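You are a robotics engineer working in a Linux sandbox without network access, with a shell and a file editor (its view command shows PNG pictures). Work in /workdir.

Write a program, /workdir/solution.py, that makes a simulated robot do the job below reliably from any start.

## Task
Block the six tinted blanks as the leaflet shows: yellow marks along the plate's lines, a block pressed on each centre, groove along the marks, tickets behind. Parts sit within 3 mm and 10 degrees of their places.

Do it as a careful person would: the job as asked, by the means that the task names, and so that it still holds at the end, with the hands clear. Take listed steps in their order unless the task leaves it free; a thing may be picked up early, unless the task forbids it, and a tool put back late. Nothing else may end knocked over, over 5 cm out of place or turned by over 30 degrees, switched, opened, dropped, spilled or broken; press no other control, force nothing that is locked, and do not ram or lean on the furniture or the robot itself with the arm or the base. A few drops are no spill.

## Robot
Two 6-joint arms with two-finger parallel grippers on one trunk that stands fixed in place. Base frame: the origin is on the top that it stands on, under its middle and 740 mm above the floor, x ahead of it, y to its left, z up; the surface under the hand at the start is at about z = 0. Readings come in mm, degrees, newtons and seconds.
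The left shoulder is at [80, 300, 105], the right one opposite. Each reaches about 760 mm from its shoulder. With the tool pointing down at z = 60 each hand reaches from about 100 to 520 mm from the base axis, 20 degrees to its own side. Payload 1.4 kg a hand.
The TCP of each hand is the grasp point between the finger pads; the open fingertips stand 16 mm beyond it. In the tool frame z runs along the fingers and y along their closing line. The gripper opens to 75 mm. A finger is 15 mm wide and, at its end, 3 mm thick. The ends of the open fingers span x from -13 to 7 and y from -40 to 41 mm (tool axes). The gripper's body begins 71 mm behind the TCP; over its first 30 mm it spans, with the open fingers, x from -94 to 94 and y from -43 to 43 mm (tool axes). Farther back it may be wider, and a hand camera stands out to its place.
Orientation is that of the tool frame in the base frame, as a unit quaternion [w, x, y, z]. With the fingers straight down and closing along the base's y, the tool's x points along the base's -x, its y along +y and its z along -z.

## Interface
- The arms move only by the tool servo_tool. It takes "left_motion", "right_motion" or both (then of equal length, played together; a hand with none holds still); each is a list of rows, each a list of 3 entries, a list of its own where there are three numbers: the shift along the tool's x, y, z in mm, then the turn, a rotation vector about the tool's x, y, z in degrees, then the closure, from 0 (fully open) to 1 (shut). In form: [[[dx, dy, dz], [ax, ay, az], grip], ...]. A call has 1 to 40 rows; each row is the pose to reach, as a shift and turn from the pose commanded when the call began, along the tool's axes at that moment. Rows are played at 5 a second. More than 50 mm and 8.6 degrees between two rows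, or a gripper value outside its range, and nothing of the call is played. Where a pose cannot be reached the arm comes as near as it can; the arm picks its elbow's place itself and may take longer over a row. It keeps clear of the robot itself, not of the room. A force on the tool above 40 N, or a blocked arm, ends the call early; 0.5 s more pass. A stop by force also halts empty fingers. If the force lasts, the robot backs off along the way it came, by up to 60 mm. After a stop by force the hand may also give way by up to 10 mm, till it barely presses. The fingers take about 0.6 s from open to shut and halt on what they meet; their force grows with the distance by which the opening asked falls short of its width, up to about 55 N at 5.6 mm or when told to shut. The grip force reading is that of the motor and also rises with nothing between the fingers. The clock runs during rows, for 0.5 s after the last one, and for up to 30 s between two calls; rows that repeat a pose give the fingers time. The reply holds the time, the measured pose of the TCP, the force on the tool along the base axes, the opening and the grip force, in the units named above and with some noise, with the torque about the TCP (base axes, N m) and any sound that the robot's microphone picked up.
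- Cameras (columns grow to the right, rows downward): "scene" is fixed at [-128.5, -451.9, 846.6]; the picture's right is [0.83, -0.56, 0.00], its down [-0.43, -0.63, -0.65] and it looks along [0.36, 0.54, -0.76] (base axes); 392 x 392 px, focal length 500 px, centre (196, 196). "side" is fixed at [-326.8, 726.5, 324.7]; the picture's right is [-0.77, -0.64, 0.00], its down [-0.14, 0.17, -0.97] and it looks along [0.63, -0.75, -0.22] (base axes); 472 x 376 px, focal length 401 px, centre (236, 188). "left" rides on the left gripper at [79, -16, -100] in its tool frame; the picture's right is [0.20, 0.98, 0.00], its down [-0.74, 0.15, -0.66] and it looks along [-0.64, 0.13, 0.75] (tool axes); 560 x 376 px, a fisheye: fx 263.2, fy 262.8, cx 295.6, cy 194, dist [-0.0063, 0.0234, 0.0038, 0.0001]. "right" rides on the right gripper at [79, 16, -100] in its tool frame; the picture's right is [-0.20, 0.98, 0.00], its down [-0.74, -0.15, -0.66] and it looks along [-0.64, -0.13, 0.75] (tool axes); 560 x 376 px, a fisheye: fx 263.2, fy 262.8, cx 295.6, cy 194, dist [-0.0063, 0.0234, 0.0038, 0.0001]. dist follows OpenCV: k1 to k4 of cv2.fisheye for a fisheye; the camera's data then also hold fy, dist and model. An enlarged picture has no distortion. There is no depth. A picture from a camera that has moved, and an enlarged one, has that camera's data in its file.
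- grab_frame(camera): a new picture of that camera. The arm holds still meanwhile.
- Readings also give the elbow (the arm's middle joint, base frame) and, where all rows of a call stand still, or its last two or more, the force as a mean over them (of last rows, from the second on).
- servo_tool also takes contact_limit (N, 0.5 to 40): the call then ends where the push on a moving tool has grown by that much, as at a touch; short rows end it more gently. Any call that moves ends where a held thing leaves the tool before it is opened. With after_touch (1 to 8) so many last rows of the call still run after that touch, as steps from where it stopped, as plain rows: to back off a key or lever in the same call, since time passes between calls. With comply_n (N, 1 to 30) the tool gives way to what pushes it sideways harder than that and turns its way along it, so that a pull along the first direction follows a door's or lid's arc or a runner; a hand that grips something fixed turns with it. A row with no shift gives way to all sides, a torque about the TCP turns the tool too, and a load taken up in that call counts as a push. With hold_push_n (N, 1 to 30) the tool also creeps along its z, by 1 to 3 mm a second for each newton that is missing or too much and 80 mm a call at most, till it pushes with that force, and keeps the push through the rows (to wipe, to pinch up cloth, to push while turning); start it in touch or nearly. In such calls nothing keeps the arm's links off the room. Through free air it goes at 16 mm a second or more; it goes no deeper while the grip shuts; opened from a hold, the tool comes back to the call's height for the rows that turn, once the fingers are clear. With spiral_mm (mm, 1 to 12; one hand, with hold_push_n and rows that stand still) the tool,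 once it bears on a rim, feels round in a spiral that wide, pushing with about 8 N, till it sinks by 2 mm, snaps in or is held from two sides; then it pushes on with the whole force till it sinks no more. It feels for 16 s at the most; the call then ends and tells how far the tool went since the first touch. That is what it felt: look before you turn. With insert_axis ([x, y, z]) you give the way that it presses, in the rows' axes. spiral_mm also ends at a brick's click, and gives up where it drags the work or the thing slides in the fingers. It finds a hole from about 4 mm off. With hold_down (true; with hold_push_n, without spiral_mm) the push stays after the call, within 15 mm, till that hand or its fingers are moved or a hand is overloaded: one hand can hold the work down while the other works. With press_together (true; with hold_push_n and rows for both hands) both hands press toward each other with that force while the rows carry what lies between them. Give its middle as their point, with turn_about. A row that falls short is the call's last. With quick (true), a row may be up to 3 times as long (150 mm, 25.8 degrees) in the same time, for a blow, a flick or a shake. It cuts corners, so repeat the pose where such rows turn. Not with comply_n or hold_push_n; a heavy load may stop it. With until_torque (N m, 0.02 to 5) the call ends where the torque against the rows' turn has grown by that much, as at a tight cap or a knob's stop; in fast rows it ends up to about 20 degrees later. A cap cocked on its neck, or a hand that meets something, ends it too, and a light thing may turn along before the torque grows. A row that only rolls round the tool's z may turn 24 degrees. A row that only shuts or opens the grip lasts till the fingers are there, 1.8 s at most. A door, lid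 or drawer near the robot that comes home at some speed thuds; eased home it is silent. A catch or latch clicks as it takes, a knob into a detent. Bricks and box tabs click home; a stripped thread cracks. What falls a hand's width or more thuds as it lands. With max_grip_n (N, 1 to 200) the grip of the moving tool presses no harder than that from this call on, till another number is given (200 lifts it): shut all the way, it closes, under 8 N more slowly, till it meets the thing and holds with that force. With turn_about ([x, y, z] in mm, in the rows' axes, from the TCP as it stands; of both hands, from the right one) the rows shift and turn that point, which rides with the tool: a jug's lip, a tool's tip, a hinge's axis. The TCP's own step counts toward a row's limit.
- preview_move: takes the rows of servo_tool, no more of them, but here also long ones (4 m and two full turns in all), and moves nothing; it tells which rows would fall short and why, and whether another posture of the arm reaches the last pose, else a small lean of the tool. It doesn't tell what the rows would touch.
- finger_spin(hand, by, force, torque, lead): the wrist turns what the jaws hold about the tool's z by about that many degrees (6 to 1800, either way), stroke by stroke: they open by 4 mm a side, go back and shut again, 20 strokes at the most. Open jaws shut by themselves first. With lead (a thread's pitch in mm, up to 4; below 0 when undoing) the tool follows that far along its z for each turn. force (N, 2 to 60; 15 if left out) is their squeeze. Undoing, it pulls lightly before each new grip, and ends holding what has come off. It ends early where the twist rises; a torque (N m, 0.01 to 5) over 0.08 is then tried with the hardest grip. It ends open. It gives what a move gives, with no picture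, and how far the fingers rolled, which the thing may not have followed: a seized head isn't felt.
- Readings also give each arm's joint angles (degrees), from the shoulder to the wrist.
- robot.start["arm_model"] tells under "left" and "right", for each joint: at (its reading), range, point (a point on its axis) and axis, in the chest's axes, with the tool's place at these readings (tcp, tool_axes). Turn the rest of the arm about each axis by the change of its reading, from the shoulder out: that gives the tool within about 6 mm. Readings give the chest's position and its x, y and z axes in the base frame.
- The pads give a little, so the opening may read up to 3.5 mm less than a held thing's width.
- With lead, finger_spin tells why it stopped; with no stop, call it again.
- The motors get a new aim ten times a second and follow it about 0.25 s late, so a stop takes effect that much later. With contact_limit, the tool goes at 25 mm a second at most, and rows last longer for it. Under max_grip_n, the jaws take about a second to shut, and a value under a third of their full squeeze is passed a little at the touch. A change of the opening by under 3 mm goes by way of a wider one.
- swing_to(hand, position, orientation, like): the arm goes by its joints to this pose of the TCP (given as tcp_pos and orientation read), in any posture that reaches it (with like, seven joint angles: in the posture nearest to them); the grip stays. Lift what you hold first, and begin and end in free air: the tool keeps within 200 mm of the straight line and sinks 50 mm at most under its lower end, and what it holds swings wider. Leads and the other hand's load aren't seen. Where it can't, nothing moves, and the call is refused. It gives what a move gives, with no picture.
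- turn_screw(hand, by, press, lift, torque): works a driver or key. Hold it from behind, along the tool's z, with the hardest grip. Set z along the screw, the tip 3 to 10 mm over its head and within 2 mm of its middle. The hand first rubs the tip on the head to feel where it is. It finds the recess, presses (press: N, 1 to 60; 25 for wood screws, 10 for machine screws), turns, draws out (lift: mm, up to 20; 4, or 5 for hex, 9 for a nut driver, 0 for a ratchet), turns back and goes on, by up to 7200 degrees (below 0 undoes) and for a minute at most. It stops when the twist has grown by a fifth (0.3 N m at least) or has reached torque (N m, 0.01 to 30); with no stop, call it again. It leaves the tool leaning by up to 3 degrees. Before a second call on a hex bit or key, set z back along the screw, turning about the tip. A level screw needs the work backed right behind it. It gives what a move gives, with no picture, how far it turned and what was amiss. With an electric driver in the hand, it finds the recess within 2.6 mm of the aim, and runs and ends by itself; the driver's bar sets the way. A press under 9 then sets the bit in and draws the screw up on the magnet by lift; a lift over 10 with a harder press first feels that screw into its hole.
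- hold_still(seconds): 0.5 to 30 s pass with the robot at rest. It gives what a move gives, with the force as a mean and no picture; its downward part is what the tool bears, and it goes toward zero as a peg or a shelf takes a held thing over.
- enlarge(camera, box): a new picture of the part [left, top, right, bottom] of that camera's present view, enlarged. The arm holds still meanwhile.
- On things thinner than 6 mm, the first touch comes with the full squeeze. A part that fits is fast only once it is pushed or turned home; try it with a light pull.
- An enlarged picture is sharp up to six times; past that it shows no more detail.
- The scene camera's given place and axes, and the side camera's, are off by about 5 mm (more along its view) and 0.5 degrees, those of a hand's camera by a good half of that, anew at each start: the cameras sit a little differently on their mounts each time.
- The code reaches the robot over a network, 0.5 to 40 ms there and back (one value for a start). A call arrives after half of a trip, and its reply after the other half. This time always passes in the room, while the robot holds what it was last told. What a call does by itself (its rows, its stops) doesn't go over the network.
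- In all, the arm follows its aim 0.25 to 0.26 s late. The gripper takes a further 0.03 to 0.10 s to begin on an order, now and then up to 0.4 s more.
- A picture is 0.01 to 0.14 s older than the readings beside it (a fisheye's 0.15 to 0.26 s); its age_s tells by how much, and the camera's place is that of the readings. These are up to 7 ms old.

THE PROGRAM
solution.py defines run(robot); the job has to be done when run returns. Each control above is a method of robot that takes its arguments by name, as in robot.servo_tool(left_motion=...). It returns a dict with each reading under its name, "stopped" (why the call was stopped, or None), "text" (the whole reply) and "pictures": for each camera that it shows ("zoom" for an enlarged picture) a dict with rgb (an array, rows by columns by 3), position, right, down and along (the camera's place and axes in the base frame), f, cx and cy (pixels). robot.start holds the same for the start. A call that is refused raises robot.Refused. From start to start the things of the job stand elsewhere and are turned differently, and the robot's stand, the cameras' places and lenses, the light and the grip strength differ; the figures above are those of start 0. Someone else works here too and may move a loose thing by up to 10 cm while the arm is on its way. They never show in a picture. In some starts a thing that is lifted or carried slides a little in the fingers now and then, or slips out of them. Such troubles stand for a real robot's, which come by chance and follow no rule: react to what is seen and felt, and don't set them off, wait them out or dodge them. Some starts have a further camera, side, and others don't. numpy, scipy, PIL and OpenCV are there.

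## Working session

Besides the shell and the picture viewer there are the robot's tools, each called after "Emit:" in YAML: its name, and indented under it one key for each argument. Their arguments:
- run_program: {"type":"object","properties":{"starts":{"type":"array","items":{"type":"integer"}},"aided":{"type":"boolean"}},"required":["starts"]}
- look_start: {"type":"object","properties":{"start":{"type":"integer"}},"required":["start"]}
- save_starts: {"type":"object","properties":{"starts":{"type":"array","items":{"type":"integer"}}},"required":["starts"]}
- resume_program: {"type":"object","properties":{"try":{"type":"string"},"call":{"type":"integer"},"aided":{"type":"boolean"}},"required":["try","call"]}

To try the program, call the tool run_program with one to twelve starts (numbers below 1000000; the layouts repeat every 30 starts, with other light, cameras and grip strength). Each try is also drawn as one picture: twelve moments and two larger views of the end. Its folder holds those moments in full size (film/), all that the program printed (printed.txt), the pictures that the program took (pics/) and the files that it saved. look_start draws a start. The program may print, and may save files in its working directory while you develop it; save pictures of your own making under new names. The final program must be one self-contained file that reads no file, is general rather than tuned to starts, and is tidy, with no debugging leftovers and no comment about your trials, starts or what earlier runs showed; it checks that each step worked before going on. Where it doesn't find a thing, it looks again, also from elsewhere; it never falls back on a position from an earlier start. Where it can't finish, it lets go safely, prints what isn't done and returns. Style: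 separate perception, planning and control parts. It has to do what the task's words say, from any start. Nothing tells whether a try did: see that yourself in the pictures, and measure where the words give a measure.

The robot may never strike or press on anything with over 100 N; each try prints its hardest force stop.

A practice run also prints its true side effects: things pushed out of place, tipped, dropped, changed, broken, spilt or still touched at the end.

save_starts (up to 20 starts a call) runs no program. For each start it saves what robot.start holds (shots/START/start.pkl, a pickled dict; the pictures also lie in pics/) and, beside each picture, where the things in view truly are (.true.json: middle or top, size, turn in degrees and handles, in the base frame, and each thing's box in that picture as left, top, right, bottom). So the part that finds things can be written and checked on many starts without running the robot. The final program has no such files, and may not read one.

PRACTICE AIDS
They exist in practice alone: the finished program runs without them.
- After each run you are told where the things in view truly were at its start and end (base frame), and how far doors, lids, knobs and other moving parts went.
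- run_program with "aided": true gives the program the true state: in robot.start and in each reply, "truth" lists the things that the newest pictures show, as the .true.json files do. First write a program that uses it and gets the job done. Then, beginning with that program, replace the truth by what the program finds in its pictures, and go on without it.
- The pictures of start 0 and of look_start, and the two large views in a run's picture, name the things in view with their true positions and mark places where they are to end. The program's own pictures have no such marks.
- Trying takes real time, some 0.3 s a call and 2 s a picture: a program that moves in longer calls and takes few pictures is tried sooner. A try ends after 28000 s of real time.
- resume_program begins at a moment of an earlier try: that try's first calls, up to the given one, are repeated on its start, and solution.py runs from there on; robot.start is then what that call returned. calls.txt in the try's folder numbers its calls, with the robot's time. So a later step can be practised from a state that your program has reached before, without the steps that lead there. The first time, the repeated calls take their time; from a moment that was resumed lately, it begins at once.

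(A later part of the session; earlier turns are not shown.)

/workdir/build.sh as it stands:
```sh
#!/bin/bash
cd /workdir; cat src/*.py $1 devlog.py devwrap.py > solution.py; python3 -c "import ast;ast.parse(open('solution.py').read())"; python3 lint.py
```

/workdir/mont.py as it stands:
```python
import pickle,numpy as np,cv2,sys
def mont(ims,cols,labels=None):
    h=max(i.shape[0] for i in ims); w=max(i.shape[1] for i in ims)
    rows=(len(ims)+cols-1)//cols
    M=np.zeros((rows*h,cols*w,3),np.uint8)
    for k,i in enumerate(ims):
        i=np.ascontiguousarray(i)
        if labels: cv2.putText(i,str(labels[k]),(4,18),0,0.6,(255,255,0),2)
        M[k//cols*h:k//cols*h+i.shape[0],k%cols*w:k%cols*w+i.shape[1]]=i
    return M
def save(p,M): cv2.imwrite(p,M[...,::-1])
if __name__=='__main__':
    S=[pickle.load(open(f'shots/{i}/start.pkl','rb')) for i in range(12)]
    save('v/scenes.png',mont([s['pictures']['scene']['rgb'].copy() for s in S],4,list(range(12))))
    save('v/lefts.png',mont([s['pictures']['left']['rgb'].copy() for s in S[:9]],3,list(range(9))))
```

```bash
cd /workdir && cp -r src src_036 && ./build.sh && wc -l solution.py && cat devlog.py devwrap.py | head -150 && cat sm.py && cat ends2.py
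```

```text
unused globals [] unused methods []
2125 solution.py


# ---- development log
_LOG=[]
def _tilt(p): return np.degrees(np.arccos(np.clip(p[2,2],-1,1)))
def _f(v,n=1): return '['+' '.join(f'{x:.{n}f}' for x in np.ravel(v))+']'
def _log(*a): _LOG.append(' '.join(map(str,a)))
def _wrap(cls,name,after=None,before=None):
    f=getattr(cls,name)
    def g(self,*a,**k):
        if before: before(self,*a,**k)
        try: r=f(self,*a,**k)
        except Setback as e:
            if not getattr(e,'seen',0): _log(f'!! setback #{_ncall()}',e); e.seen=1
            raise
        if after: after(self,r,*a,**k)
        return r
    setattr(cls,name,g)
_G={'goal':None,'fit':None,'al':'','grip':None}
def _ncall():
    r=_G['robot']; return len(r.calls) if 'calls' in r.__dict__ else r.i
_wrap(Eyes,'__init__',lambda s,r,robot,sc:_G.update(robot=robot))
_wrap(Tracer,'polish',lambda s,r,*a:_G.update(fit=r))
_wrap(View,'trace',lambda s,r,*a:_G.update(share=r[1],best=max(_G.get('best',0),r[1])))
_wrap(Scene,'_trace_fixtures',lambda s,r,*a:_G['tf'].append(r[0].share if r[1] else 9))
_wrap(Scene,'align',lambda s,r,arm,p,*a:_G.update(al=f"al {max(_G['tf']):.2f}") or (r or _log(f'  #{_ncall()} align failed',_G['al'])),lambda *a:_G.update(tf=[]))
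_wrap(Job,'review',None,lambda s,p:_log(f'!! REVIEW #{_ncall()}',[x.name for x in p]))
_wrap(Scene,'anchor',lambda s,r,n,pl,*a:_log('anchor',f'#{_ncall()}',n,r,_G['al'],_f(pl,0),_f(s.state[s.SLOTS[n]])))
def _meas(s,r,v,part):
    P=s.scene.pose(part);t=f"   #{_ncall()} {_G['al']} {part.kind} {_G['best']:.2f}"+(f" d{_f(_G['fit'].state)}" if np.abs(_G['fit'].state[:3]).max()>1.5 or not r else "")
    try:
        if part.support in s.scene.arms and _G['goal']:
            a=s.scene.arms[part.support];t+=f" miss{_f(untwist(inverse(_G['goal']())@P))} F{_f(a.force,0)}"
        elif part.support in s.scene.arms: t+=f" w{s.scene.arms[part.support].opening} held{_f(carry(part.local,(0,0,HANDLING[part.kind].contact)))}"
        elif _G['grip'] is not None:
            a=_G['arm'];t+=f" hand{_f(np.r_[(a.pose-P@_G['grip'])[:3,3],untwist(inverse(P@_G['grip'])@a.pose)[3:]])}"
        elif part is not _G.get('part') and _G['goal']:
            if r and np.abs(_G['fit'].state[:3]).max()<1.5 and _G['share']>.7: return
        elif _G['goal']: t+=f" AT{_f(untwist(inverse(_G['goal']())@P)[[0,1,5]])}"
    except Exception as e: t+=repr(e)
    _log(t)
_wrap(Eyes,'measure',_meas,lambda *a:_G.update(best=0))
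_wrap(Eyes,'identify',lambda s,r,v,a,k,c,m,g:_log('  id',f'#{_ncall()}',k,_f(g[0][:3,3],0),f"{s.scene.parts[-1].colour} {s.scene.parts[-1].redness:.2f}" if r else 'NO',f"{_G['best']:.2f}"),lambda *a:_G.update(best=0))
_wrap(Eyes,'calibrate',lambda s,r,a,p:_log('cal',a.side,a.calibrated,_f(_G['fit'].state),f"{_G['fit'].share:.2f}"))
_wrap(Handler,'pick',lambda s,r,p,pl:_G.update(grip=None),lambda s,p,pl:(_G.update(goal=None,grip=pl.grip,arm=pl.arm,part=p),_log(f"PICK #{_ncall()}",p,pl.arm.side,f"lean {180-_tilt(pl.grip):.0f} cost {pl.cost:.1f}",_f(s.scene.pose(p)[:3,3],0),'sag',_f(pl.arm.sag),'fr',_f(pl.arm.friction))))
_wrap(Arm,'poise',lambda s,r,*a:_log('    poise',_f(s.joints,0)))
_wrap(Handler,'leave',lambda s,r,*a:_G.update(goal=None))
_wrap(Handler,'place',None,lambda s,a,g,*b:_G.update(goal=g,grip=None))
_wrap(Arm,'aim')
_wrap(Eyes,'follow')
_wrap(Arm,'push',lambda s,r,f,*a,**k:f and _log(f'  #{_ncall()} push',round(f),_f(s.force)))
def _nb(s,p,pt,w,*h): _G['nb']=(_ncall(),s.misaim(p,pt))
_wrap(Arm,'nudge',lambda s,r,p,pt,w,*h:_log(f"    nudge {_ncall()-_G['nb'][0]}x",_f(_G['nb'][1][3:]),'->',_f(s.misaim(p,pt)[3:])),_nb)
_wrap(Handler,'put_back',None,lambda s,a,o:_log(f'PUT BACK #{_ncall()}'))
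_wrap(Job,'inspect',None,lambda s:(_G.update(goal=None,grip=None),_log(f'INSPECT #{_ncall()}')))
_wrap(Job,'take_stock',None,lambda s,*h:(_G.update(goal=None,grip=None),s.scene.missing() and _log(f'STOCK #{_ncall()}',s.scene.missing(),_f(h,0))))
_wrap(Job,'finish',lambda s,r:_log('END',f'#{_ncall()}',[p.name for st in s.steps for p in st if not s.holder(p)],*[f"\n  {p} {p.support} {_f(np.r_[p.local[:3,3],yaw_of(p.local)])}" for p in s.scene.parts]))
for _n in ('pick','place','steer','insert','press'): _wrap(Handler,_n)
_wrap(Eyes,'look')


# ---- development wrapper
import pickle as _pk, traceback as _tb, time as _tm
def _pack(r):
    if not isinstance(r,dict): return r
    r=dict(r)
    if r.get('pictures'): r['pictures']={k:{**p,'rgb':None} for k,p in r['pictures'].items()}
    return r
class _Rec:
    def __init__(s, robot):
        s._r=robot; s.start=robot.start; s.Refused=robot.Refused; s.calls=[]; s.notes=[]
    def __getattr__(s, name):
        f=getattr(s._r,name)
        def g(**kw):
            try: r=f(**kw)
            except s.Refused as e:
                s.calls.append((name,kw,('refused',str(e)))); raise
            s.calls.append((name,kw,_pack(r))); return r
        return g
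_run=run
def run(robot):
    np.set_printoptions(precision=2,suppress=True,linewidth=200)
    rec=_Rec(robot)
    try: _run(rec)
    except Exception: print(_tb.format_exc()[-1200:])
    open("log.txt","w").write("\n".join(_LOG)+"\n")
    _pk.dump((_pack(robot.start),rec.calls),open('rec.pkl','wb'))
# sm.py prefix : one summary per run
import glob,re,sys,numpy as np
for d in sorted(glob.glob(f'/workdir/runs/{sys.argv[1]}*')):
    try: L=open(d+'/log.txt').read().split('\n')
    except OSError: continue
    at={'blank':[],'block':[]};sh={}
    for l in L:
        m=re.search(r'al ([\d.]+) (blank|block|ticket) ([\d.]+)',l)
        if m:
            sh.setdefault('al',[]).append(float(m[1]));sh.setdefault(m[2],[]).append(float(m[3]))
            a=re.search(r'AT\[(.*?)\]',l)
            if a and m[2] in at: v=list(map(float,a[1].split()));at[m[2]].append(f'{np.hypot(*v[:2]):.1f}')
    taps=sum(int(m[1]) for l in L if (m:=re.search(r'nudge (\d+)x',l)))
    print(d.split('/')[-1],'taps',taps,'min',*[f'{k} {min(v):.2f}' for k,v in sh.items()],'| blank',*at['blank'],'| block',*at['block'])
    for l in L:
        if l.startswith(('!!','STOCK','PUT')) or 'failed' in l or ' False' in l: print('    ',l[:150])
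# ends2.py prefix : the hand camera's last view but one of each run (the look over the plate's middle column)
import cv2,glob,sys,numpy as np
from mont import mont,save
ims=[];L=[]
for d in sorted(glob.glob(f'runs/{sys.argv[1]}*')):
    fs=sorted([f for f in glob.glob(d+'/pics/*.png') if f.endswith(('left.png','right.png'))],key=lambda f:int(f.split('/')[-1].split('_')[0]))
    im=cv2.imread(fs[-2])[...,::-1][:260,100:480][::-1,::-1].astype(np.float32)
    im=(255*np.clip(im/np.percentile(im,97),0,1)**.8).astype(np.uint8)
    ims.append(cv2.resize(im,None,fx=1.2,fy=1.2,interpolation=cv2.INTER_CUBIC));L.append(d.split('start')[-1])
save('v/ends.png',mont(ims,3,L))
```

Emit:
run_program:
  starts: [219,300,301,302,303,304,305,306,307,308,309,310]

```text
start 219: the program ran to its end; ended at 560 s after 513 calls; force stops 0; side effects: none; picture: runs/037_start219/film.png
truly, at the start (base frame, mm): tinted blank middle [208.0, 379.0, 24.0], turned -53.0 degrees; edging block middle [191.0, 456.0, 16.0], turned -88.0 degrees; tinted blank middle [349.0, -35.0, 24.0], turned -143.0 degrees; edging block middle [160.0, -103.0, 16.0], turned -93.0 degrees; job ticket middle [393.0, 450.0, 33.0], turned -88.0 degrees; tinted blank middle [179.0, -27.0, 24.0], turned -13.0 degrees; edging block middle [236.0, 457.0, 16.0], turned -88.0 degrees; tinted blank middle [293.0, 382.0, 24.0], turned -113.0 degrees; edging block middle [205.0, -105.0, 16.0], turned -93.0 degrees; job ticket middle [428.0, 451.0, 33.0], turned -88.0 degrees; tinted blank middle [378.0, 384.0, 24.0], turned -28.0 degrees; edging block middle [281.0, 459.0, 16.0], turned -88.0 degrees; tinted blank middle [264.0, -31.0, 24.0], turned -73.0 degrees; edging block middle [245.0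, -93.0, 16.0], turned -103.0 degrees; job ticket middle [323.0, 448.0, 33.0], turned -88.0 degrees; left frame hinge middle [366.0, -316.0, 42.0], turned to 0.0 degrees (shut 0.0, open 80.0)
truly, at the end (base frame, mm): tinted blank middle [312.0, 265.0, 26.0], turned -90.0 degrees; edging block middle [312.0, 266.0, 36.0], turned -90.0 degrees; tinted blank middle [392.0, 265.0, 26.0], turned -90.0 degrees; edging block middle [392.0, 266.0, 36.0], turned -90.0 degrees; job ticket middle [454.0, 264.0, 35.0], turned -90.0 degrees; tinted blank middle [393.0, 185.0, 26.0], turned 90.0 degrees; edging block middle [312.0, 186.0, 36.0], turned -91.0 degrees; tinted blank middle [312.0, 185.0, 26.0], turned -91.0 degrees; edging block middle [393.0, 185.0, 36.0], turned -91.0 degrees; job ticket middle [454.0, 185.0, 35.0], turned -90.0 degrees; tinted blank middle [312.0, 105.0, 26.0], turned -90.0 degrees; edging block middle [312.0, 105.0, 36.0], turned -90.0 degrees; tinted blank middle [392.0, 106.0, 26.0], turned -90.0 degrees; edging block middle [392.0, 106.0, 36.0], turned -91.0 degrees; job ticket middle [452.0, 105.0, 35.0], turned -90.0 degrees; right frame hinge middle [366.0, -454.0, 42.0], turned to 0.0 degrees (shut 0.0, open 80.0)
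truly, parts that move: left frame hinge turns from 0 (shut) to 80 (open) degrees: 0 at the start, 0 to 0 on the way, 0 at the end; teal right temple turns from 0 (shut) to 89 (open) degrees: 0 at the start, 0 to 0 on the way, 0 at the end; right frame hinge turns from 0 (shut) to 80 (open) degrees: 0 at the start, 0 to 0 on the way, 0 at the end

start 300: the program ran to its end; ended at 633 s after 594 calls; force stops 0; side effects: none; picture: runs/037_start300/film.png
truly, at the start (base frame, mm): tinted blank middle [274.0, 259.0, 24.0], turned -51.0 degrees; edging block middle [254.0, 335.0, 16.0], turned -86.0 degrees; tinted blank middle [351.0, -120.0, 24.0], turned -141.0 degrees; edging block middle [160.0, -184.0, 16.0], turned 59.0 degrees; job ticket middle [457.0, 336.0, 33.0], turned -86.0 degrees; tinted blank middle [181.0, -117.0, 24.0], turned -11.0 degrees; edging block middle [299.0, 338.0, 16.0], turned -86.0 degrees; tinted blank middle [359.0, 264.0, 24.0], turned -111.0 degrees; edging block middle [209.0, -194.0, 16.0], turned -91.0 degrees; job ticket middle [492.0, 338.0, 33.0], turned -86.0 degrees; tinted blank middle [444.0, 270.0, 24.0], turned -26.0 degrees; edging block middle [344.0, 341.0, 16.0], turned -86.0 degrees; tinted blank middle [266.0, -118.0, 24.0], turned -71.0 degrees; edging block middle [254.0, -195.0, 16.0], turned -91.0 degrees; job ticket middle [387.0, 331.0, 33.0], turned -86.0 degrees; right safety lens middle [358.0, -306.0, 23.0], turned -90.0 degrees
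truly, at the end (base frame, mm): tinted blank middle [312.0, 166.0, 26.0], turned -90.0 degrees; edging block middle [312.0, 166.0, 36.0], turned -91.0 degrees; tinted blank middle [392.0, 165.0, 26.0], turned -90.0 degrees; edging block middle [392.0, 164.0, 36.0], turned 90.0 degrees; job ticket middle [453.0, 165.0, 35.0], turned -90.0 degrees; tinted blank middle [393.0, 85.0, 26.0], turned 90.0 degrees; edging block middle [312.0, 86.0, 36.0], turned -90.0 degrees; tinted blank middle [312.0, 85.0, 26.0], turned -90.0 degrees; edging block middle [394.0, 85.0, 36.0], turned -91.0 degrees; job ticket middle [453.0, 86.0, 35.0], turned -90.0 degrees; tinted blank middle [392.0, 5.0, 26.0], turned 90.0 degrees; edging block middle [312.0, 6.0, 36.0], turned -91.0 degrees; tinted blank middle [312.0, 5.0, 26.0], turned -91.0 degrees; edging block middle [393.0, 5.0, 36.0], turned 90.0 degrees; job ticket middle [453.0, 6.0, 35.0], turned -90.0 degrees; left safety lens middle [288.0, -304.0, 23.0], turned -90.0 degrees
truly, parts that move: left frame hinge turns from 0 (shut) to 80 (open) degrees: 0 at the start, 0 to 0 on the way, 0 at the end; teal right temple turns from 0 (shut) to 89 (open) degrees: 0 at the start, 0 to 0 on the way, 0 at the end

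start 301: the program ran to its end; ended at 647 s after 620 calls; force stops 0; side effects: none; picture: runs/037_start301/film.png
truly, at the start (base frame, mm): tinted blank middle [231.0, 219.0, 24.0], turned -58.0 degrees; edging block middle [210.0, 313.0, 16.0], turned 164.0 degrees; tinted blank middle [419.0, -167.0, 24.0], turned -142.0 degrees; edging block middle [231.0, -237.0, 16.0], turned -92.0 degrees; job ticket middle [421.0, 274.0, 33.0], turned -93.0 degrees; tinted blank middle [249.0, -160.0, 24.0], turned -12.0 degrees; edging block middle [265.0, 294.0, 16.0], turned -93.0 degrees; tinted blank middle [316.0, 214.0, 24.0], turned -118.0 degrees; edging block middle [276.0, -238.0, 16.0], turned -92.0 degrees; job ticket middle [456.0, 272.0, 33.0], turned -93.0 degrees; tinted blank middle [401.0, 210.0, 24.0], turned -33.0 degrees; edging block middle [319.0, 303.0, 16.0], turned 91.0 degrees; tinted blank middle [334.0, -164.0, 24.0], turned -72.0 degrees; edging block middle [321.0, -240.0, 16.0], turned -92.0 degrees; job ticket middle [352.0, 278.0, 33.0], turned -93.0 degrees; nose piece middle [401.0, -355.0, 14.0], turned -90.0 degrees
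truly, at the end (base frame, mm): tinted blank middle [342.0, 115.0, 26.0], turned -91.0 degrees; edging block middle [262.0, 35.0, 36.0], turned 90.0 degrees; tinted blank middle [263.0, 114.0, 26.0], turned -90.0 degrees; edging block middle [342.0, -45.0, 36.0], turned -90.0 degrees; job ticket middle [403.0, 116.0, 35.0], turned -90.0 degrees; tinted blank middle [263.0, 35.0, 26.0], turned -90.0 degrees; edging block middle [263.0, -44.0, 36.0], turned -91.0 degrees; tinted blank middle [342.0, 35.0, 26.0], turned -90.0 degrees; edging block middle [342.0, 36.0, 36.0], turned 89.0 degrees; job ticket middle [402.0, 36.0, 35.0], turned -90.0 degrees; tinted blank middle [263.0, -44.0, 26.0], turned -91.0 degrees; edging block middle [263.0, 113.0, 36.0], turned -90.0 degrees; tinted blank middle [342.0, -45.0, 26.0], turned -90.0 degrees; edging block middle [342.0, 117.0, 36.0], turned -91.0 degrees; job ticket middle [403.0, -44.0, 35.0], turned -90.0 degrees; blank board middle [328.0, 248.0, 11.0], turned -93.0 degrees
truly, parts that move: teal right temple turns from 0 (shut) to 89 (open) degrees: 0 at the start, 0 to 0 on the way, 0 at the end

start 302: the program ran to its end; ended at 682 s after 671 calls; force stops 0; side effects: none; picture: runs/037_start302/film.png
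truly, at the start (base frame, mm): tinted blank middle [259.0, 359.0, 24.0], turned -48.0 degrees; edging block middle [234.0, 434.0, 16.0], turned -83.0 degrees; tinted blank middle [359.0, -35.0, 24.0], turned -143.0 degrees; edging block middle [170.0, -102.0, 16.0], turned -93.0 degrees; job ticket middle [436.0, 448.0, 33.0], turned -83.0 degrees; tinted blank middle [189.0, -26.0, 24.0], turned -13.0 degrees; edging block middle [279.0, 440.0, 16.0], turned -83.0 degrees; tinted blank middle [343.0, 371.0, 24.0], turned -108.0 degrees; edging block middle [215.0, -104.0, 16.0], turned -93.0 degrees; job ticket middle [471.0, 453.0, 33.0], turned -83.0 degrees; tinted blank middle [428.0, 382.0, 24.0], turned -23.0 degrees; edging block middle [324.0, 446.0, 16.0], turned -83.0 degrees; tinted blank middle [274.0, -31.0, 24.0], turned -73.0 degrees; edging block middle [260.0, -107.0, 16.0], turned -93.0 degrees; job ticket middle [367.0, 439.0, 33.0], turned -83.0 degrees; left frame hinge middle [366.0, -316.0, 42.0], turned to 0.0 degrees (shut 0.0, open 80.0)
truly, at the end (base frame, mm): tinted blank middle [312.0, 266.0, 26.0], turned -90.0 degrees; edging block middle [312.0, 266.0, 36.0], turned -91.0 degrees; tinted blank middle [393.0, 265.0, 26.0], turned -91.0 degrees; edging block middle [392.0, 266.0, 36.0], turned -91.0 degrees; job ticket middle [453.0, 266.0, 35.0], turned -90.0 degrees; tinted blank middle [393.0, 185.0, 26.0], turned 90.0 degrees; edging block middle [312.0, 107.0, 36.0], turned -90.0 degrees; tinted blank middle [312.0, 186.0, 26.0], turned -90.0 degrees; edging block middle [393.0, 184.0, 36.0], turned 90.0 degrees; job ticket middle [453.0, 186.0, 35.0], turned -90.0 degrees; tinted blank middle [312.0, 106.0, 26.0], turned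 -90.0 degrees; edging block middle [312.0, 186.0, 36.0], turned -90.0 degrees; tinted blank middle [393.0, 105.0, 26.0], turned -90.0 degrees; edging block middle [392.0, 105.0, 36.0], turned -90.0 degrees; job ticket middle [454.0, 105.0, 35.0], turned -90.0 degrees; right frame hinge middle [366.0, -454.0, 42.0], turned to 0.0 degrees (shut 0.0, open 80.0)
truly, parts that move: left frame hinge turns from 0 (shut) to 80 (open) degrees: 0 at the start, 0 to 0 on the way, 0 at the end; teal right temple turns from 0 (shut) to 89 (open) degrees: 0 at the start, 0 to 0 on the way, 0 at the end; right frame hinge turns from 0 (shut) to 80 (open) degrees: 0 at the start, 0 to 0 on the way, 0 at the end

start 303: the program ran to its end; ended at 936 s after 961 calls; force stops 0; side effects: none; picture: runs/037_start303/film.png
truly, at the start (base frame, mm): tinted blank middle [252.0, 287.0, 24.0], turned -56.0 degrees; edging block middle [238.0, 364.0, 16.0], turned -91.0 degrees; tinted blank middle [455.0, -113.0, 24.0], turned -140.0 degrees; edging block middle [270.0, -188.0, 16.0], turned -90.0 degrees; job ticket middle [440.0, 349.0, 33.0], turned -91.0 degrees; tinted blank middle [285.0, -111.0, 24.0], turned -10.0 degrees; edging block middle [283.0, 363.0, 16.0], turned -91.0 degrees; tinted blank middle [337.0, 285.0, 24.0], turned -116.0 degrees; edging block middle [315.0, -189.0, 16.0], turned -90.0 degrees; job ticket middle [475.0, 348.0, 33.0], turned -91.0 degrees; tinted blank middle [422.0, 284.0, 24.0], turned -31.0 degrees; edging block middle [333.0, 349.0, 16.0], turned 75.0 degrees; tinted blank middle [370.0, -112.0, 24.0], turned -70.0 degrees; edging block middle [360.0, -189.0, 16.0], turned -90.0 degrees; job ticket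 middle [370.0, 350.0, 33.0], turned -91.0 degrees; right safety lens middle [358.0, -306.0, 23.0], turned -90.0 degrees
truly, at the end (base frame, mm): tinted blank middle [393.0, 166.0, 26.0], turned -90.0 degrees; edging block middle [313.0, 164.0, 36.0], turned -91.0 degrees; tinted blank middle [313.0, 164.0, 26.0], turned -90.0 degrees; edging block middle [392.0, 85.0, 36.0], turned -90.0 degrees; job ticket middle [454.0, 165.0, 35.0], turned -90.0 degrees; tinted blank middle [392.0, 85.0, 26.0], turned 90.0 degrees; edging block middle [312.0, 5.0, 36.0], turned -91.0 degrees; tinted blank middle [312.0, 86.0, 26.0], turned -90.0 degrees; edging block middle [393.0, 165.0, 36.0], turned -91.0 degrees; job ticket middle [453.0, 84.0, 35.0], turned -90.0 degrees; tinted blank middle [312.0, 5.0, 26.0], turned -91.0 degrees; edging block middle [311.0, 85.0, 36.0], turned 90.0 degrees; tinted blank middle [392.0, 5.0, 26.0], turned -89.0 degrees; edging block middle [392.0, 4.0, 36.0], turned 90.0 degrees; job ticket middle [453.0, 5.0, 35.0], turned -90.0 degrees; blank board middle [347.0, 319.0, 11.0], turned -91.0 degrees
truly, parts that move: teal right temple turns from 0 (shut) to 89 (open) degrees: 0 at the start, 0 to 0 on the way, 0 at the end; left frame hinge turns from 0 (shut) to 80 (open) degrees: 0 at the start, 0 to 0 on the way, 0 at the end
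Trying again for the front grey blank: the grey blank does not go into its place

start 304: the program ran to its end; ended at 578 s after 538 calls; force stops 0; side effects: none; picture: runs/037_start304/film.png
truly, at the start (base frame, mm): tinted blank middle [256.0, 262.0, 24.0], turned -50.0 degrees; edging block middle [222.0, 354.0, 16.0], turned 90.0 degrees; tinted blank middle [460.0, -122.0, 24.0], turned -136.0 degrees; edging block middle [281.0, -212.0, 16.0], turned -86.0 degrees; job ticket middle [437.0, 343.0, 33.0], turned -85.0 degrees; tinted blank middle [290.0, -134.0, 24.0], turned -6.0 degrees; edging block middle [279.0, 341.0, 16.0], turned -85.0 degrees; tinted blank middle [340.0, 269.0, 24.0], turned -110.0 degrees; edging block middle [326.0, -208.0, 16.0], turned -86.0 degrees; job ticket middle [472.0, 346.0, 33.0], turned -85.0 degrees; tinted blank middle [425.0, 277.0, 24.0], turned -25.0 degrees; edging block middle [324.0, 345.0, 16.0], turned -85.0 degrees; tinted blank middle [375.0, -128.0, 24.0], turned -66.0 degrees; edging block middle [371.0, -205.0, 16.0], turned -86.0 degrees; job ticket middle [367.0, 337.0, 33.0], turned -85.0 degrees; right safety lens middle [358.0, -306.0, 23.0], turned -90.0 degrees
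truly, at the end (base frame, mm): tinted blank middle [393.0, 165.0, 26.0], turned -90.0 degrees; edging block middle [312.0, 86.0, 36.0], turned 90.0 degrees; tinted blank middle [314.0, 165.0, 26.0], turned -90.0 degrees; edging block middle [393.0, 85.0, 36.0], turned -91.0 degrees; job ticket middle [453.0, 164.0, 35.0], turned -90.0 degrees; tinted blank middle [393.0, 85.0, 26.0], turned 90.0 degrees; edging block middle [313.0, 165.0, 36.0], turned -90.0 degrees; tinted blank middle [313.0, 86.0, 26.0], turned -90.0 degrees; edging block middle [394.0, 166.0, 36.0], turned -90.0 degrees; job ticket middle [453.0, 86.0, 35.0], turned -90.0 degrees; tinted blank middle [392.0, 6.0, 26.0], turned -90.0 degrees; edging block middle [313.0, 5.0, 36.0], turned -90.0 degrees; tinted blank middle [313.0, 3.0, 26.0], turned -90.0 degrees; edging block middle [391.0, 6.0, 36.0], turned 90.0 degrees; job ticket middle [453.0, 5.0, 35.0], turned -90.0 degrees; blank board middle [347.0, 304.0, 11.0], turned -85.0 degrees
truly, parts that move: left frame hinge turns from 0 (shut) to 80 (open) degrees: 0 at the start, 0 to 0 on the way, 0 at the end; teal right temple turns from 0 (shut) to 89 (open) degrees: 0 at the start, 0 to 0 on the way, 0 at the end

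start 305: the program ran to its end; ended at 2555 s after 2589 calls; force stops 0; side effects: none; picture: runs/037_start305/film.png
truly, at the start (base frame, mm): tinted blank middle [229.0, 226.0, 24.0], turned -51.0 degrees; edging block middle [210.0, 301.0, 16.0], turned -86.0 degrees; tinted blank middle [338.0, -150.0, 24.0], turned -146.0 degrees; edging block middle [127.0, -224.0, 16.0], turned 142.0 degrees; job ticket middle [412.0, 302.0, 33.0], turned -86.0 degrees; tinted blank middle [169.0, -131.0, 24.0], turned -16.0 degrees; edging block middle [255.0, 304.0, 16.0], turned -86.0 degrees; tinted blank middle [314.0, 231.0, 24.0], turned -111.0 degrees; edging block middle [175.0, -225.0, 16.0], turned 163.0 degrees; job ticket middle [447.0, 304.0, 33.0], turned -86.0 degrees; tinted blank middle [399.0, 236.0, 24.0], turned -26.0 degrees; edging block middle [300.0, 307.0, 16.0], turned -86.0 degrees; tinted blank middle [254.0, -141.0, 24.0], turned -76.0 degrees; edging block middle [235.0, -216.0, 16.0], turned -96.0 degrees; job ticket middle [342.0, 298.0, 33.0], turned -86.0 degrees; nose piece middle [401.0, -355.0, 14.0], turned -90.0 degrees
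truly, at the end (base frame, mm): tinted blank middle [342.0, 115.0, 26.0], turned -90.0 degrees; edging block middle [262.0, -46.0, 36.0], turned -91.0 degrees; tinted blank middle [262.0, 115.0, 26.0], turned 90.0 degrees; edging block middle [342.0, 114.0, 36.0], turned -84.0 degrees; job ticket middle [403.0, 115.0, 35.0], turned -90.0 degrees; tinted blank middle [343.0, 36.0, 26.0], turned -90.0 degrees; edging block middle [263.0, 114.0, 36.0], turned 90.0 degrees; tinted blank middle [263.0, 36.0, 26.0], turned -90.0 degrees; edging block middle [425.0, -130.0, 9.0], turned -62.0 degrees; job ticket middle [443.0, 303.0, 39.0], turned -85.0 degrees; tinted blank middle [342.0, -44.0, 26.0], turned 90.0 degrees; edging block middle [262.0, 36.0, 36.0], turned -91.0 degrees; tinted blank middle [262.0, -45.0, 26.0], turned 89.0 degrees; edging block middle [343.0, 36.0, 36.0], turned 93.0 degrees; job ticket middle [403.0, -45.0, 35.0], turned -90.0 degrees; blank board middle [321.0, 265.0, 11.0], turned -86.0 degrees
truly, parts that move: teal right temple turns from 0 (shut) to 89 (open) degrees: 0 at the start, 0 to 0 on the way, 0 at the end; red right temple turns from 0 (shut) to 89 (open) degrees: 0 at the start, 0 to 0 on the way, 0 at the end; teal left temple turns from 0 (shut) to 89 (open) degrees: 0 at the start, 0 to 0 on the way, 0 at the end
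Trying again for the block on the back green blank: the blue block is not where it was
Looking again for the block on the back green blank
Looking again for the block on the back green blank
Looking again for the block on the back green blank
Trying again for the grey ticket: the grey ticket does not go into its place
Trying again for the brown ticket: the brown ticket does not go into its place
Trying again for the green ticket: the green ticket does not go into its place
Looking again for the brown ticket
Looking again for the brown ticket
Looking again for the brown ticket
Not done: the block on the back green blank
Not done: the brown ticket

start 306: the program ran to its end; ended at 2372 s after 1743 calls; force stops 0; side effects: bl leaflet is still touched; picture: runs/037_start306/film.png
truly, at the start (base frame, mm): tinted blank middle [204.0, 589.0, 24.0], turned -56.0 degrees; edging block middle [190.0, 666.0, 16.0], turned -91.0 degrees; tinted blank middle [428.0, 168.0, 24.0], turned -141.0 degrees; edging block middle [224.0, 104.0, 16.0], turned -15.0 degrees; job ticket middle [392.0, 650.0, 33.0], turned -91.0 degrees; tinted blank middle [258.0, 172.0, 24.0], turned -11.0 degrees; edging block middle [233.0, 673.0, 16.0], turned 81.0 degrees; tinted blank middle [289.0, 587.0, 24.0], turned -116.0 degrees; edging block middle [286.0, 95.0, 16.0], turned -91.0 degrees; job ticket middle [427.0, 649.0, 33.0], turned -91.0 degrees; tinted blank middle [374.0, 585.0, 24.0], turned -31.0 degrees; edging block middle [280.0, 664.0, 16.0], turned -91.0 degrees; tinted blank middle [343.0, 170.0, 24.0], turned -71.0 degrees; edging block middle [331.0, 94.0, 16.0], turned -91.0 degrees; job ticket middle [322.0, 651.0, 33.0], turned -91.0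 degrees; right frame hinge middle [366.0, -254.0, 42.0], turned to 0.0 degrees (shut 0.0, open 80.0)
truly, at the end (base frame, mm): tinted blank middle [313.0, 464.0, 26.0], turned -90.0 degrees; edging block middle [312.0, 465.0, 36.0], turned -90.0 degrees; tinted blank middle [393.0, 465.0, 26.0], turned -90.0 degrees; edging block middle [392.0, 465.0, 36.0], turned -91.0 degrees; job ticket middle [411.0, 673.0, 39.0], turned -88.0 degrees; tinted blank middle [392.0, 385.0, 26.0], turned 90.0 degrees; edging block middle [312.0, 384.0, 36.0], turned 89.0 degrees; tinted blank middle [313.0, 384.0, 26.0], turned -90.0 degrees; edging block middle [393.0, 385.0, 36.0], turned -90.0 degrees; job ticket middle [449.0, 670.0, 33.0], turned -89.0 degrees; tinted blank middle [312.0, 305.0, 26.0], turned -91.0 degrees; edging block middle [312.0, 305.0, 36.0], turned 89.0 degrees; tinted blank middle [392.0, 305.0, 26.0], turned -90.0 degrees; edging block middle [393.0, 306.0, 36.0], turned -91.0 degrees; job ticket middle [453.0, 304.0, 35.0], turned -90.0 degrees; left side shield middle [270.0, -364.0, 29.0], turned -90.0 degrees
truly, parts that move: right frame hinge turns from 0 (shut) to 80 (open) degrees: 0 at the start, 0 to 0 on the way, 0 at the end
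Trying again for the grey ticket: a move of the left arm was refused: row 1 steps farther than a row can; nothing moved
Trying again for the brown ticket: the brown ticket is not where it was
Trying again for the brown ticket: the brown ticket is not where it was
Trying again for the brown ticket: a move of the left arm was refused: row 1 steps farther than a row can; nothing moved
Trying again for the brown ticket: a move of the left arm was refused: row 1 steps farther than a row can; nothing moved
Starting over: a move of the left arm was refused: row 1 steps farther than a row can; nothing moved
Starting over: a move of the left arm was refused: row 1 steps farther than a row can; nothing moved
Starting over: a move of the left arm was refused: row 1 steps farther than a row can; nothing moved
Not done: the grey ticket
Not done: the brown ticket

start 307: the program ran to its end; ended at 624 s after 589 calls; force stops 0; side effects: none; picture: runs/037_start307/film.png
truly, at the start (base frame, mm): tinted blank middle [228.0, 279.0, 24.0], turned -54.0 degrees; edging block middle [195.0, 351.0, 16.0], turned 117.0 degrees; tinted blank middle [449.0, -97.0, 24.0], turned -129.0 degrees; edging block middle [283.0, -210.0, 16.0], turned -79.0 degrees; job ticket middle [414.0, 347.0, 33.0], turned -89.0 degrees; tinted blank middle [283.0, -131.0, 24.0], turned 1.0 degrees; edging block middle [244.0, 349.0, 16.0], turned 164.0 degrees; tinted blank middle [313.0, 281.0, 24.0], turned -114.0 degrees; edging block middle [328.0, -201.0, 16.0], turned -79.0 degrees; job ticket middle [449.0, 348.0, 33.0], turned -89.0 degrees; tinted blank middle [398.0, 282.0, 24.0], turned -29.0 degrees; edging block middle [302.0, 357.0, 16.0], turned -89.0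 degrees; tinted blank middle [366.0, -114.0, 24.0], turned -59.0 degrees; edging block middle [372.0, -192.0, 16.0], turned -79.0 degrees; job ticket middle [344.0, 346.0, 33.0], turned -89.0 degrees; right safety lens middle [358.0, -306.0, 23.0], turned -90.0 degrees
truly, at the end (base frame, mm): tinted blank middle [312.0, 165.0, 26.0], turned -91.0 degrees; edging block middle [314.0, 5.0, 36.0], turned 90.0 degrees; tinted blank middle [392.0, 165.0, 26.0], turned -90.0 degrees; edging block middle [392.0, 86.0, 36.0], turned -90.0 degrees; job ticket middle [453.0, 164.0, 35.0], turned -90.0 degrees; tinted blank middle [392.0, 85.0, 26.0], turned 90.0 degrees; edging block middle [312.0, 165.0, 36.0], turned -91.0 degrees; tinted blank middle [313.0, 86.0, 26.0], turned -90.0 degrees; edging block middle [392.0, 166.0, 36.0], turned -90.0 degrees; job ticket middle [453.0, 85.0, 35.0], turned -90.0 degrees; tinted blank middle [392.0, 5.0, 26.0], turned -90.0 degrees; edging block middle [313.0, 86.0, 36.0], turned -91.0 degrees; tinted blank middle [313.0, 4.0, 26.0], turned -90.0 degrees; edging block middle [391.0, 5.0, 36.0], turned 90.0 degrees; job ticket middle [453.0, 4.0, 35.0], turned -90.0 degrees; blank board middle [323.0, 315.0, 11.0], turned -89.0 degrees
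truly, parts that move: left frame hinge turns from 0 (shut) to 80 (open) degrees: 0 at the start, 0 to 0 on the way, 0 at the end; teal right temple turns from 0 (shut) to 89 (open) degrees: 0 at the start, 0 to 0 on the way, 0 at the end

start 308: the program ran to its end; ended at 848 s after 874 calls; force stops 0; side effects: none; picture: runs/037_start308/film.png
truly, at the start (base frame, mm): tinted blank middle [256.0, 279.0, 24.0], turned -51.0 degrees; edging block middle [236.0, 355.0, 16.0], turned -86.0 degrees; tinted blank middle [435.0, -122.0, 24.0], turned -139.0 degrees; edging block middle [252.0, -203.0, 16.0], turned -89.0 degrees; job ticket middle [439.0, 356.0, 33.0], turned -86.0 degrees; tinted blank middle [265.0, -126.0, 24.0], turned -9.0 degrees; edging block middle [281.0, 358.0, 16.0], turned -86.0 degrees; tinted blank middle [341.0, 284.0, 24.0], turned -111.0 degrees; edging block middle [297.0, -202.0, 16.0], turned -89.0 degrees; job ticket middle [474.0, 358.0, 33.0], turned -86.0 degrees; tinted blank middle [426.0, 290.0, 24.0], turned -26.0 degrees; edging block middle [326.0, 361.0, 16.0], turned -86.0 degrees; tinted blank middle [350.0, -124.0, 24.0], turned -69.0 degrees; edging block middle [342.0, -201.0, 16.0], turned -89.0 degrees; job ticket middle [369.0, 351.0, 33.0], turned -86.0 degrees; right safety lens middle [358.0, -306.0, 23.0], turned -90.0 degrees
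truly, at the end (base frame, mm): tinted blank middle [393.0, 165.0, 26.0], turned -90.0 degrees; edging block middle [310.0, 167.0, 36.0], turned -90.0 degrees; tinted blank middle [313.0, 166.0, 26.0], turned -90.0 degrees; edging block middle [394.0, 84.0, 36.0], turned -92.0 degrees; job ticket middle [453.0, 164.0, 35.0], turned -90.0 degrees; tinted blank middle [393.0, 85.0, 26.0], turned 90.0 degrees; edging block middle [312.0, 5.0, 36.0], turned -91.0 degrees; tinted blank middle [312.0, 86.0, 26.0], turned -90.0 degrees; edging block middle [393.0, 165.0, 36.0], turned -90.0 degrees; job ticket middle [453.0, 84.0, 35.0], turned -90.0 degrees; tinted blank middle [312.0, 6.0, 26.0], turned -91.0 degrees; edging block middle [311.0, 87.0, 36.0], turned -90.0 degrees; tinted blank middle [393.0, 4.0, 26.0], turned -90.0 degrees; edging block middle [393.0, 5.0, 36.0], turned 89.0 degrees; job ticket middle [454.0, 6.0, 35.0], turned -90.0 degrees; blank board middle [348.0, 319.0, 11.0], turned -86.0 degrees
truly, parts that move: left frame hinge turns from 0 (shut) to 80 (open) degrees: 0 at the start, 0 to 0 on the way, 0 at the end; teal right temple turns from 0 (shut) to 89 (open) degrees: 0 at the start, 0 to 0 on the way, 0 at the end
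Trying again for the green ticket: the green ticket does not go into its place

start 309: the program ran to its end; ended at 533 s after 493 calls; force stops 0; side effects: none; picture: runs/037_start309/film.png
truly, at the start (base frame, mm): tinted blank middle [208.0, 379.0, 24.0], turned -53.0 degrees; edging block middle [191.0, 456.0, 16.0], turned -88.0 degrees; tinted blank middle [349.0, -35.0, 24.0], turned -143.0 degrees; edging block middle [160.0, -103.0, 16.0], turned -93.0 degrees; job ticket middle [393.0, 450.0, 33.0], turned -88.0 degrees; tinted blank middle [179.0, -27.0, 24.0], turned -13.0 degrees; edging block middle [236.0, 457.0, 16.0], turned -88.0 degrees; tinted blank middle [293.0, 382.0, 24.0], turned -113.0 degrees; edging block middle [205.0, -105.0, 16.0], turned -93.0 degrees; job ticket middle [428.0, 451.0, 33.0], turned -88.0 degrees; tinted blank middle [378.0, 384.0, 24.0], turned -28.0 degrees; edging block middle [281.0, 459.0, 16.0], turned -88.0 degrees; tinted blank middle [264.0, -31.0, 24.0], turned -73.0 degrees; edging block middle [245.0, -93.0, 16.0], turned -103.0 degrees; job ticket middle [323.0, 448.0, 33.0], turned -88.0 degrees; left frame hinge middle [366.0, -316.0, 42.0], turned to 0.0 degrees (shut 0.0, open 80.0)
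truly, at the end (base frame, mm): tinted blank middle [312.0, 265.0, 26.0], turned -90.0 degrees; edging block middle [313.0, 265.0, 36.0], turned -90.0 degrees; tinted blank middle [392.0, 265.0, 26.0], turned -90.0 degrees; edging block middle [392.0, 265.0, 36.0], turned -90.0 degrees; job ticket middle [453.0, 264.0, 35.0], turned -90.0 degrees; tinted blank middle [392.0, 185.0, 26.0], turned 90.0 degrees; edging block middle [312.0, 184.0, 36.0], turned -90.0 degrees; tinted blank middle [312.0, 185.0, 26.0], turned -90.0 degrees; edging block middle [392.0, 185.0, 36.0], turned -90.0 degrees; job ticket middle [453.0, 184.0, 35.0], turned -90.0 degrees; tinted blank middle [312.0, 106.0, 26.0], turned -91.0 degrees; edging block middle [312.0, 105.0, 36.0], turned -91.0 degrees; tinted blank middle [393.0, 106.0, 26.0], turned -90.0 degrees; edging block middle [392.0, 107.0, 36.0], turned -90.0 degrees; job ticket middle [452.0, 105.0, 35.0], turned -90.0 degrees; right frame hinge middle [366.0, -454.0, 42.0], turned to 0.0 degrees (shut 0.0, open 80.0)
truly, parts that move: left frame hinge turns from 0 (shut) to 80 (open) degrees: 0 at the start, 0 to 0 on the way, 0 at the end; teal right temple turns from 0 (shut) to 89 (open) degrees: 0 at the start, 0 to 0 on the way, 0 at the end; right frame hinge turns from 0 (shut) to 80 (open) degrees: 0 at the start, 0 to 0 on the way, 0 at the end

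start 310: the program ran to its end; ended at 509 s after 483 calls; force stops 0; side effects: none; picture: runs/037_start310/film.png
truly, at the start (base frame, mm): tinted blank middle [160.0, 515.0, 24.0], turned -50.0 degrees; edging block middle [139.0, 591.0, 16.0], turned -85.0 degrees; tinted blank middle [393.0, 140.0, 24.0], turned -145.0 degrees; edging block middle [185.0, 80.0, 16.0], turned 13.0 degrees; job ticket middle [342.0, 595.0, 33.0], turned -85.0 degrees; tinted blank middle [223.0, 154.0, 24.0], turned -15.0 degrees; edging block middle [184.0, 594.0, 16.0], turned -85.0 degrees; tinted blank middle [245.0, 522.0, 24.0], turned -110.0 degrees; edging block middle [247.0, 75.0, 16.0], turned -95.0 degrees; job ticket middle [376.0, 598.0, 33.0], turned -85.0 degrees; tinted blank middle [330.0, 529.0, 24.0], turned -25.0 degrees; edging block middle [229.0, 598.0, 16.0], turned -85.0 degrees; tinted blank middle [308.0, 147.0, 24.0], turned -75.0 degrees; edging block middle [291.0, 71.0, 16.0], turned -95.0 degrees; job ticket middle [272.0, 590.0, 33.0], turned -85.0 degrees; right frame hinge middle [316.0, -304.0, 42.0], turned to 0.0 degrees (shut 0.0, open 80.0)
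truly, at the end (base frame, mm): tinted blank middle [263.0, 414.0, 26.0], turned -90.0 degrees; edging block middle [263.0, 415.0, 36.0], turned -90.0 degrees; tinted blank middle [342.0, 414.0, 26.0], turned -90.0 degrees; edging block middle [342.0, 416.0, 36.0], turned 89.0 degrees; job ticket middle [403.0, 414.0, 35.0], turned -90.0 degrees; tinted blank middle [343.0, 335.0, 26.0], turned 90.0 degrees; edging block middle [263.0, 335.0, 36.0], turned -90.0 degrees; tinted blank middle [262.0, 334.0, 26.0], turned -91.0 degrees; edging block middle [343.0, 334.0, 36.0], turned -90.0 degrees; job ticket middle [403.0, 335.0, 35.0], turned -90.0 degrees; tinted blank middle [262.0, 255.0, 26.0], turned -91.0 degrees; edging block middle [262.0, 255.0, 36.0], turned -91.0 degrees; tinted blank middle [342.0, 255.0, 26.0], turned -90.0 degrees; edging block middle [342.0, 256.0, 36.0], turned -90.0 degrees; job ticket middle [403.0, 255.0, 35.0], turned -90.0 degrees; right frame hinge middle [316.0, -304.0, 42.0], turned to 0.0 degrees (shut 0.0, open 80.0)
truly, parts that move: right frame hinge turns from 0 (shut) to 80 (open) degrees: 0 at the start, 0 to 0 on the way, 0 at the end
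```

```bash
cd /workdir && python3 sm.py 037 && python3 ends2.py 037
```

```text
037_start219 taps 44 min al 0.62 blank 0.80 block 0.78 ticket 0.74 | blank 2.0 1.0 0.8 0.8 1.3 1.1 | block 0.1 0.2 0.9 0.5 0.6 0.4
037_start300 taps 98 min al 0.68 blank 0.82 block 0.76 ticket 0.74 | blank 0.8 0.9 0.4 0.6 0.1 0.9 | block 0.6 0.4 0.4 1.6 0.8 0.6
037_start301 taps 116 min al 0.71 blank 0.79 block 0.78 ticket 0.73 | blank 0.2 0.9 0.9 0.8 0.4 0.8 | block 0.9 1.2 0.8 0.3 0.6 1.8
037_start302 taps 124 min al 0.60 blank 0.84 block 0.80 ticket 0.73 | blank 0.9 1.1 0.8 0.7 0.5 0.9 | block 0.3 0.1 1.2 0.6 0.5 1.2
037_start303 taps 271 min al 0.65 blank 0.82 block 0.71 ticket 0.66 | blank 1.0 0.4 0.4 1.3 0.9 0.8 0.6 | block 0.6 1.5 0.6 0.4 1.3 0.8
     !! setback #358 the grey blank does not go into its place
     PUT BACK #358
     STOCK #380 ['blank'] [314 164 457 -113]
037_start304 taps 52 min al 0.68 blank 0.85 block 0.71 ticket 0.75 | blank 1.4 0.4 0.7 1.0 1.1 0.3 | block 0.4 1.3 0.5 0.4 1.7 1.4
037_start305 taps 441 min al 0.66 blank 0.85 block 0.11 ticket 0.72 | blank 1.4 0.8 0.5 0.8 0.4 0.6 | block 0.1 0.6 1.3 1.7 0.9
     STOCK #29 ['block'] []
     !! setback #452 the blue block is not where it was
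     STOCK #454 ['block'] [343 -47]
     !! REVIEW #579 ['the block on the back green blank']
     STOCK #579 ['block', 'ticket'] []
     !! REVIEW #643 ['the block on the back green blank']
     STOCK #643 ['block', 'ticket'] []
     !! REVIEW #710 ['the block on the back green blank']
     STOCK #710 ['block', 'ticket'] []
     !! setback #994 the grey ticket does not go into its place
     PUT BACK #994
     !! setback #1145 the grey ticket does not go into its place
     STOCK #1149 ['block', 'ticket'] [404 115 413 301]
     !! setback #1483 the brown ticket does not go into its place
     PUT BACK #1483
     !! setback #1655 the brown ticket does not go into its place
     STOCK #1659 ['block', 'ticket'] [402 36 442 304]
     !! setback #2031 the green ticket does not go into its place
     PUT BACK #2031
     STOCK #2068 ['ticket'] [403 -44 340 297]
     !! REVIEW #2256 ['the brown ticket']
     STOCK #2256 ['block', 'ticket'] []
     !! REVIEW #2330 ['the brown ticket']
     STOCK #2330 ['block', 'ticket'] []
     !! REVIEW #2402 ['the brown ticket']
     STOCK #2402 ['block', 'ticket'] []
     STOCK #2491 ['block', 'ticket'] [322 40]
037_start306 taps 743 min al 0.57 blank 0.81 block 0.74 ticket 0.50 | blank 0.2 1.1 0.9 1.0 1.0 1.2 | block 0.5 0.4 0.4 0.4 0.3 1.6
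     STOCK #29 ['ticket'] []
     !! setback #459 a move of the left arm was refused: row 1 steps farther than a row can; nothing moved
     PUT BACK #459
     !! setback #1260 a move of the left arm was refused: row 1 steps farther than a row can; nothing moved
     STOCK #1264 ['ticket'] [456 468 412 663]
     !! setback #1378 the brown ticket is not where it was
     STOCK #1380 ['ticket'] [445 670]
     !! setback #1493 the brown ticket is not where it was
     STOCK #1495 ['ticket'] [443 668]
     !! setback #1622 a move of the left arm was refused: row 1 steps farther than a row can; nothing moved
     STOCK #1624 ['ticket'] [441 673]
     !! setback #1737 a move of the left arm was refused: row 1 steps farther than a row can; nothing moved
     !! setback #1738 a move of the left arm was refused: row 1 steps farther than a row can; nothing moved
     !! setback #1740 a move of the left arm was refused: row 1 steps farther than a row can; nothing moved
     !! setback #1742 a move of the left arm was refused: row 1 steps farther than a row can; nothing moved
     !! setback #1743 a move of the left arm was refused: row 1 steps farther than a row can; nothing moved
037_start307 taps 82 min al 0.60 blank 0.84 block 0.79 ticket 0.78 | blank 0.6 0.9 1.4 0.8 0.4 1.3 | block 0.6 1.6 0.6 1.2 0.7 1.2
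037_start308 taps 207 min al 0.61 blank 0.78 block 0.71 ticket 0.76 | blank 1.1 0.9 0.4 0.9 0.9 0.4 | block 2.9 1.3 0.7 1.5 2.0 0.8
     !! setback #754 the green ticket does not go into its place
     PUT BACK #754
     STOCK #788 ['ticket'] [452 6 367 349]
037_start309 taps 34 min al 0.60 blank 0.84 block 0.78 ticket 0.71 | blank 0.7 1.2 1.3 1.0 1.1 0.6 | block 1.3 1.3 1.6 0.4 0.4 1.0
037_start310 taps 29 min al 0.65 blank 0.81 block 0.76 ticket 0.79 | blank 1.0 1.1 1.3 1.4 0.3 0.9 | block 2.0 1.2 0.8 0.8 0.8 0.4
```

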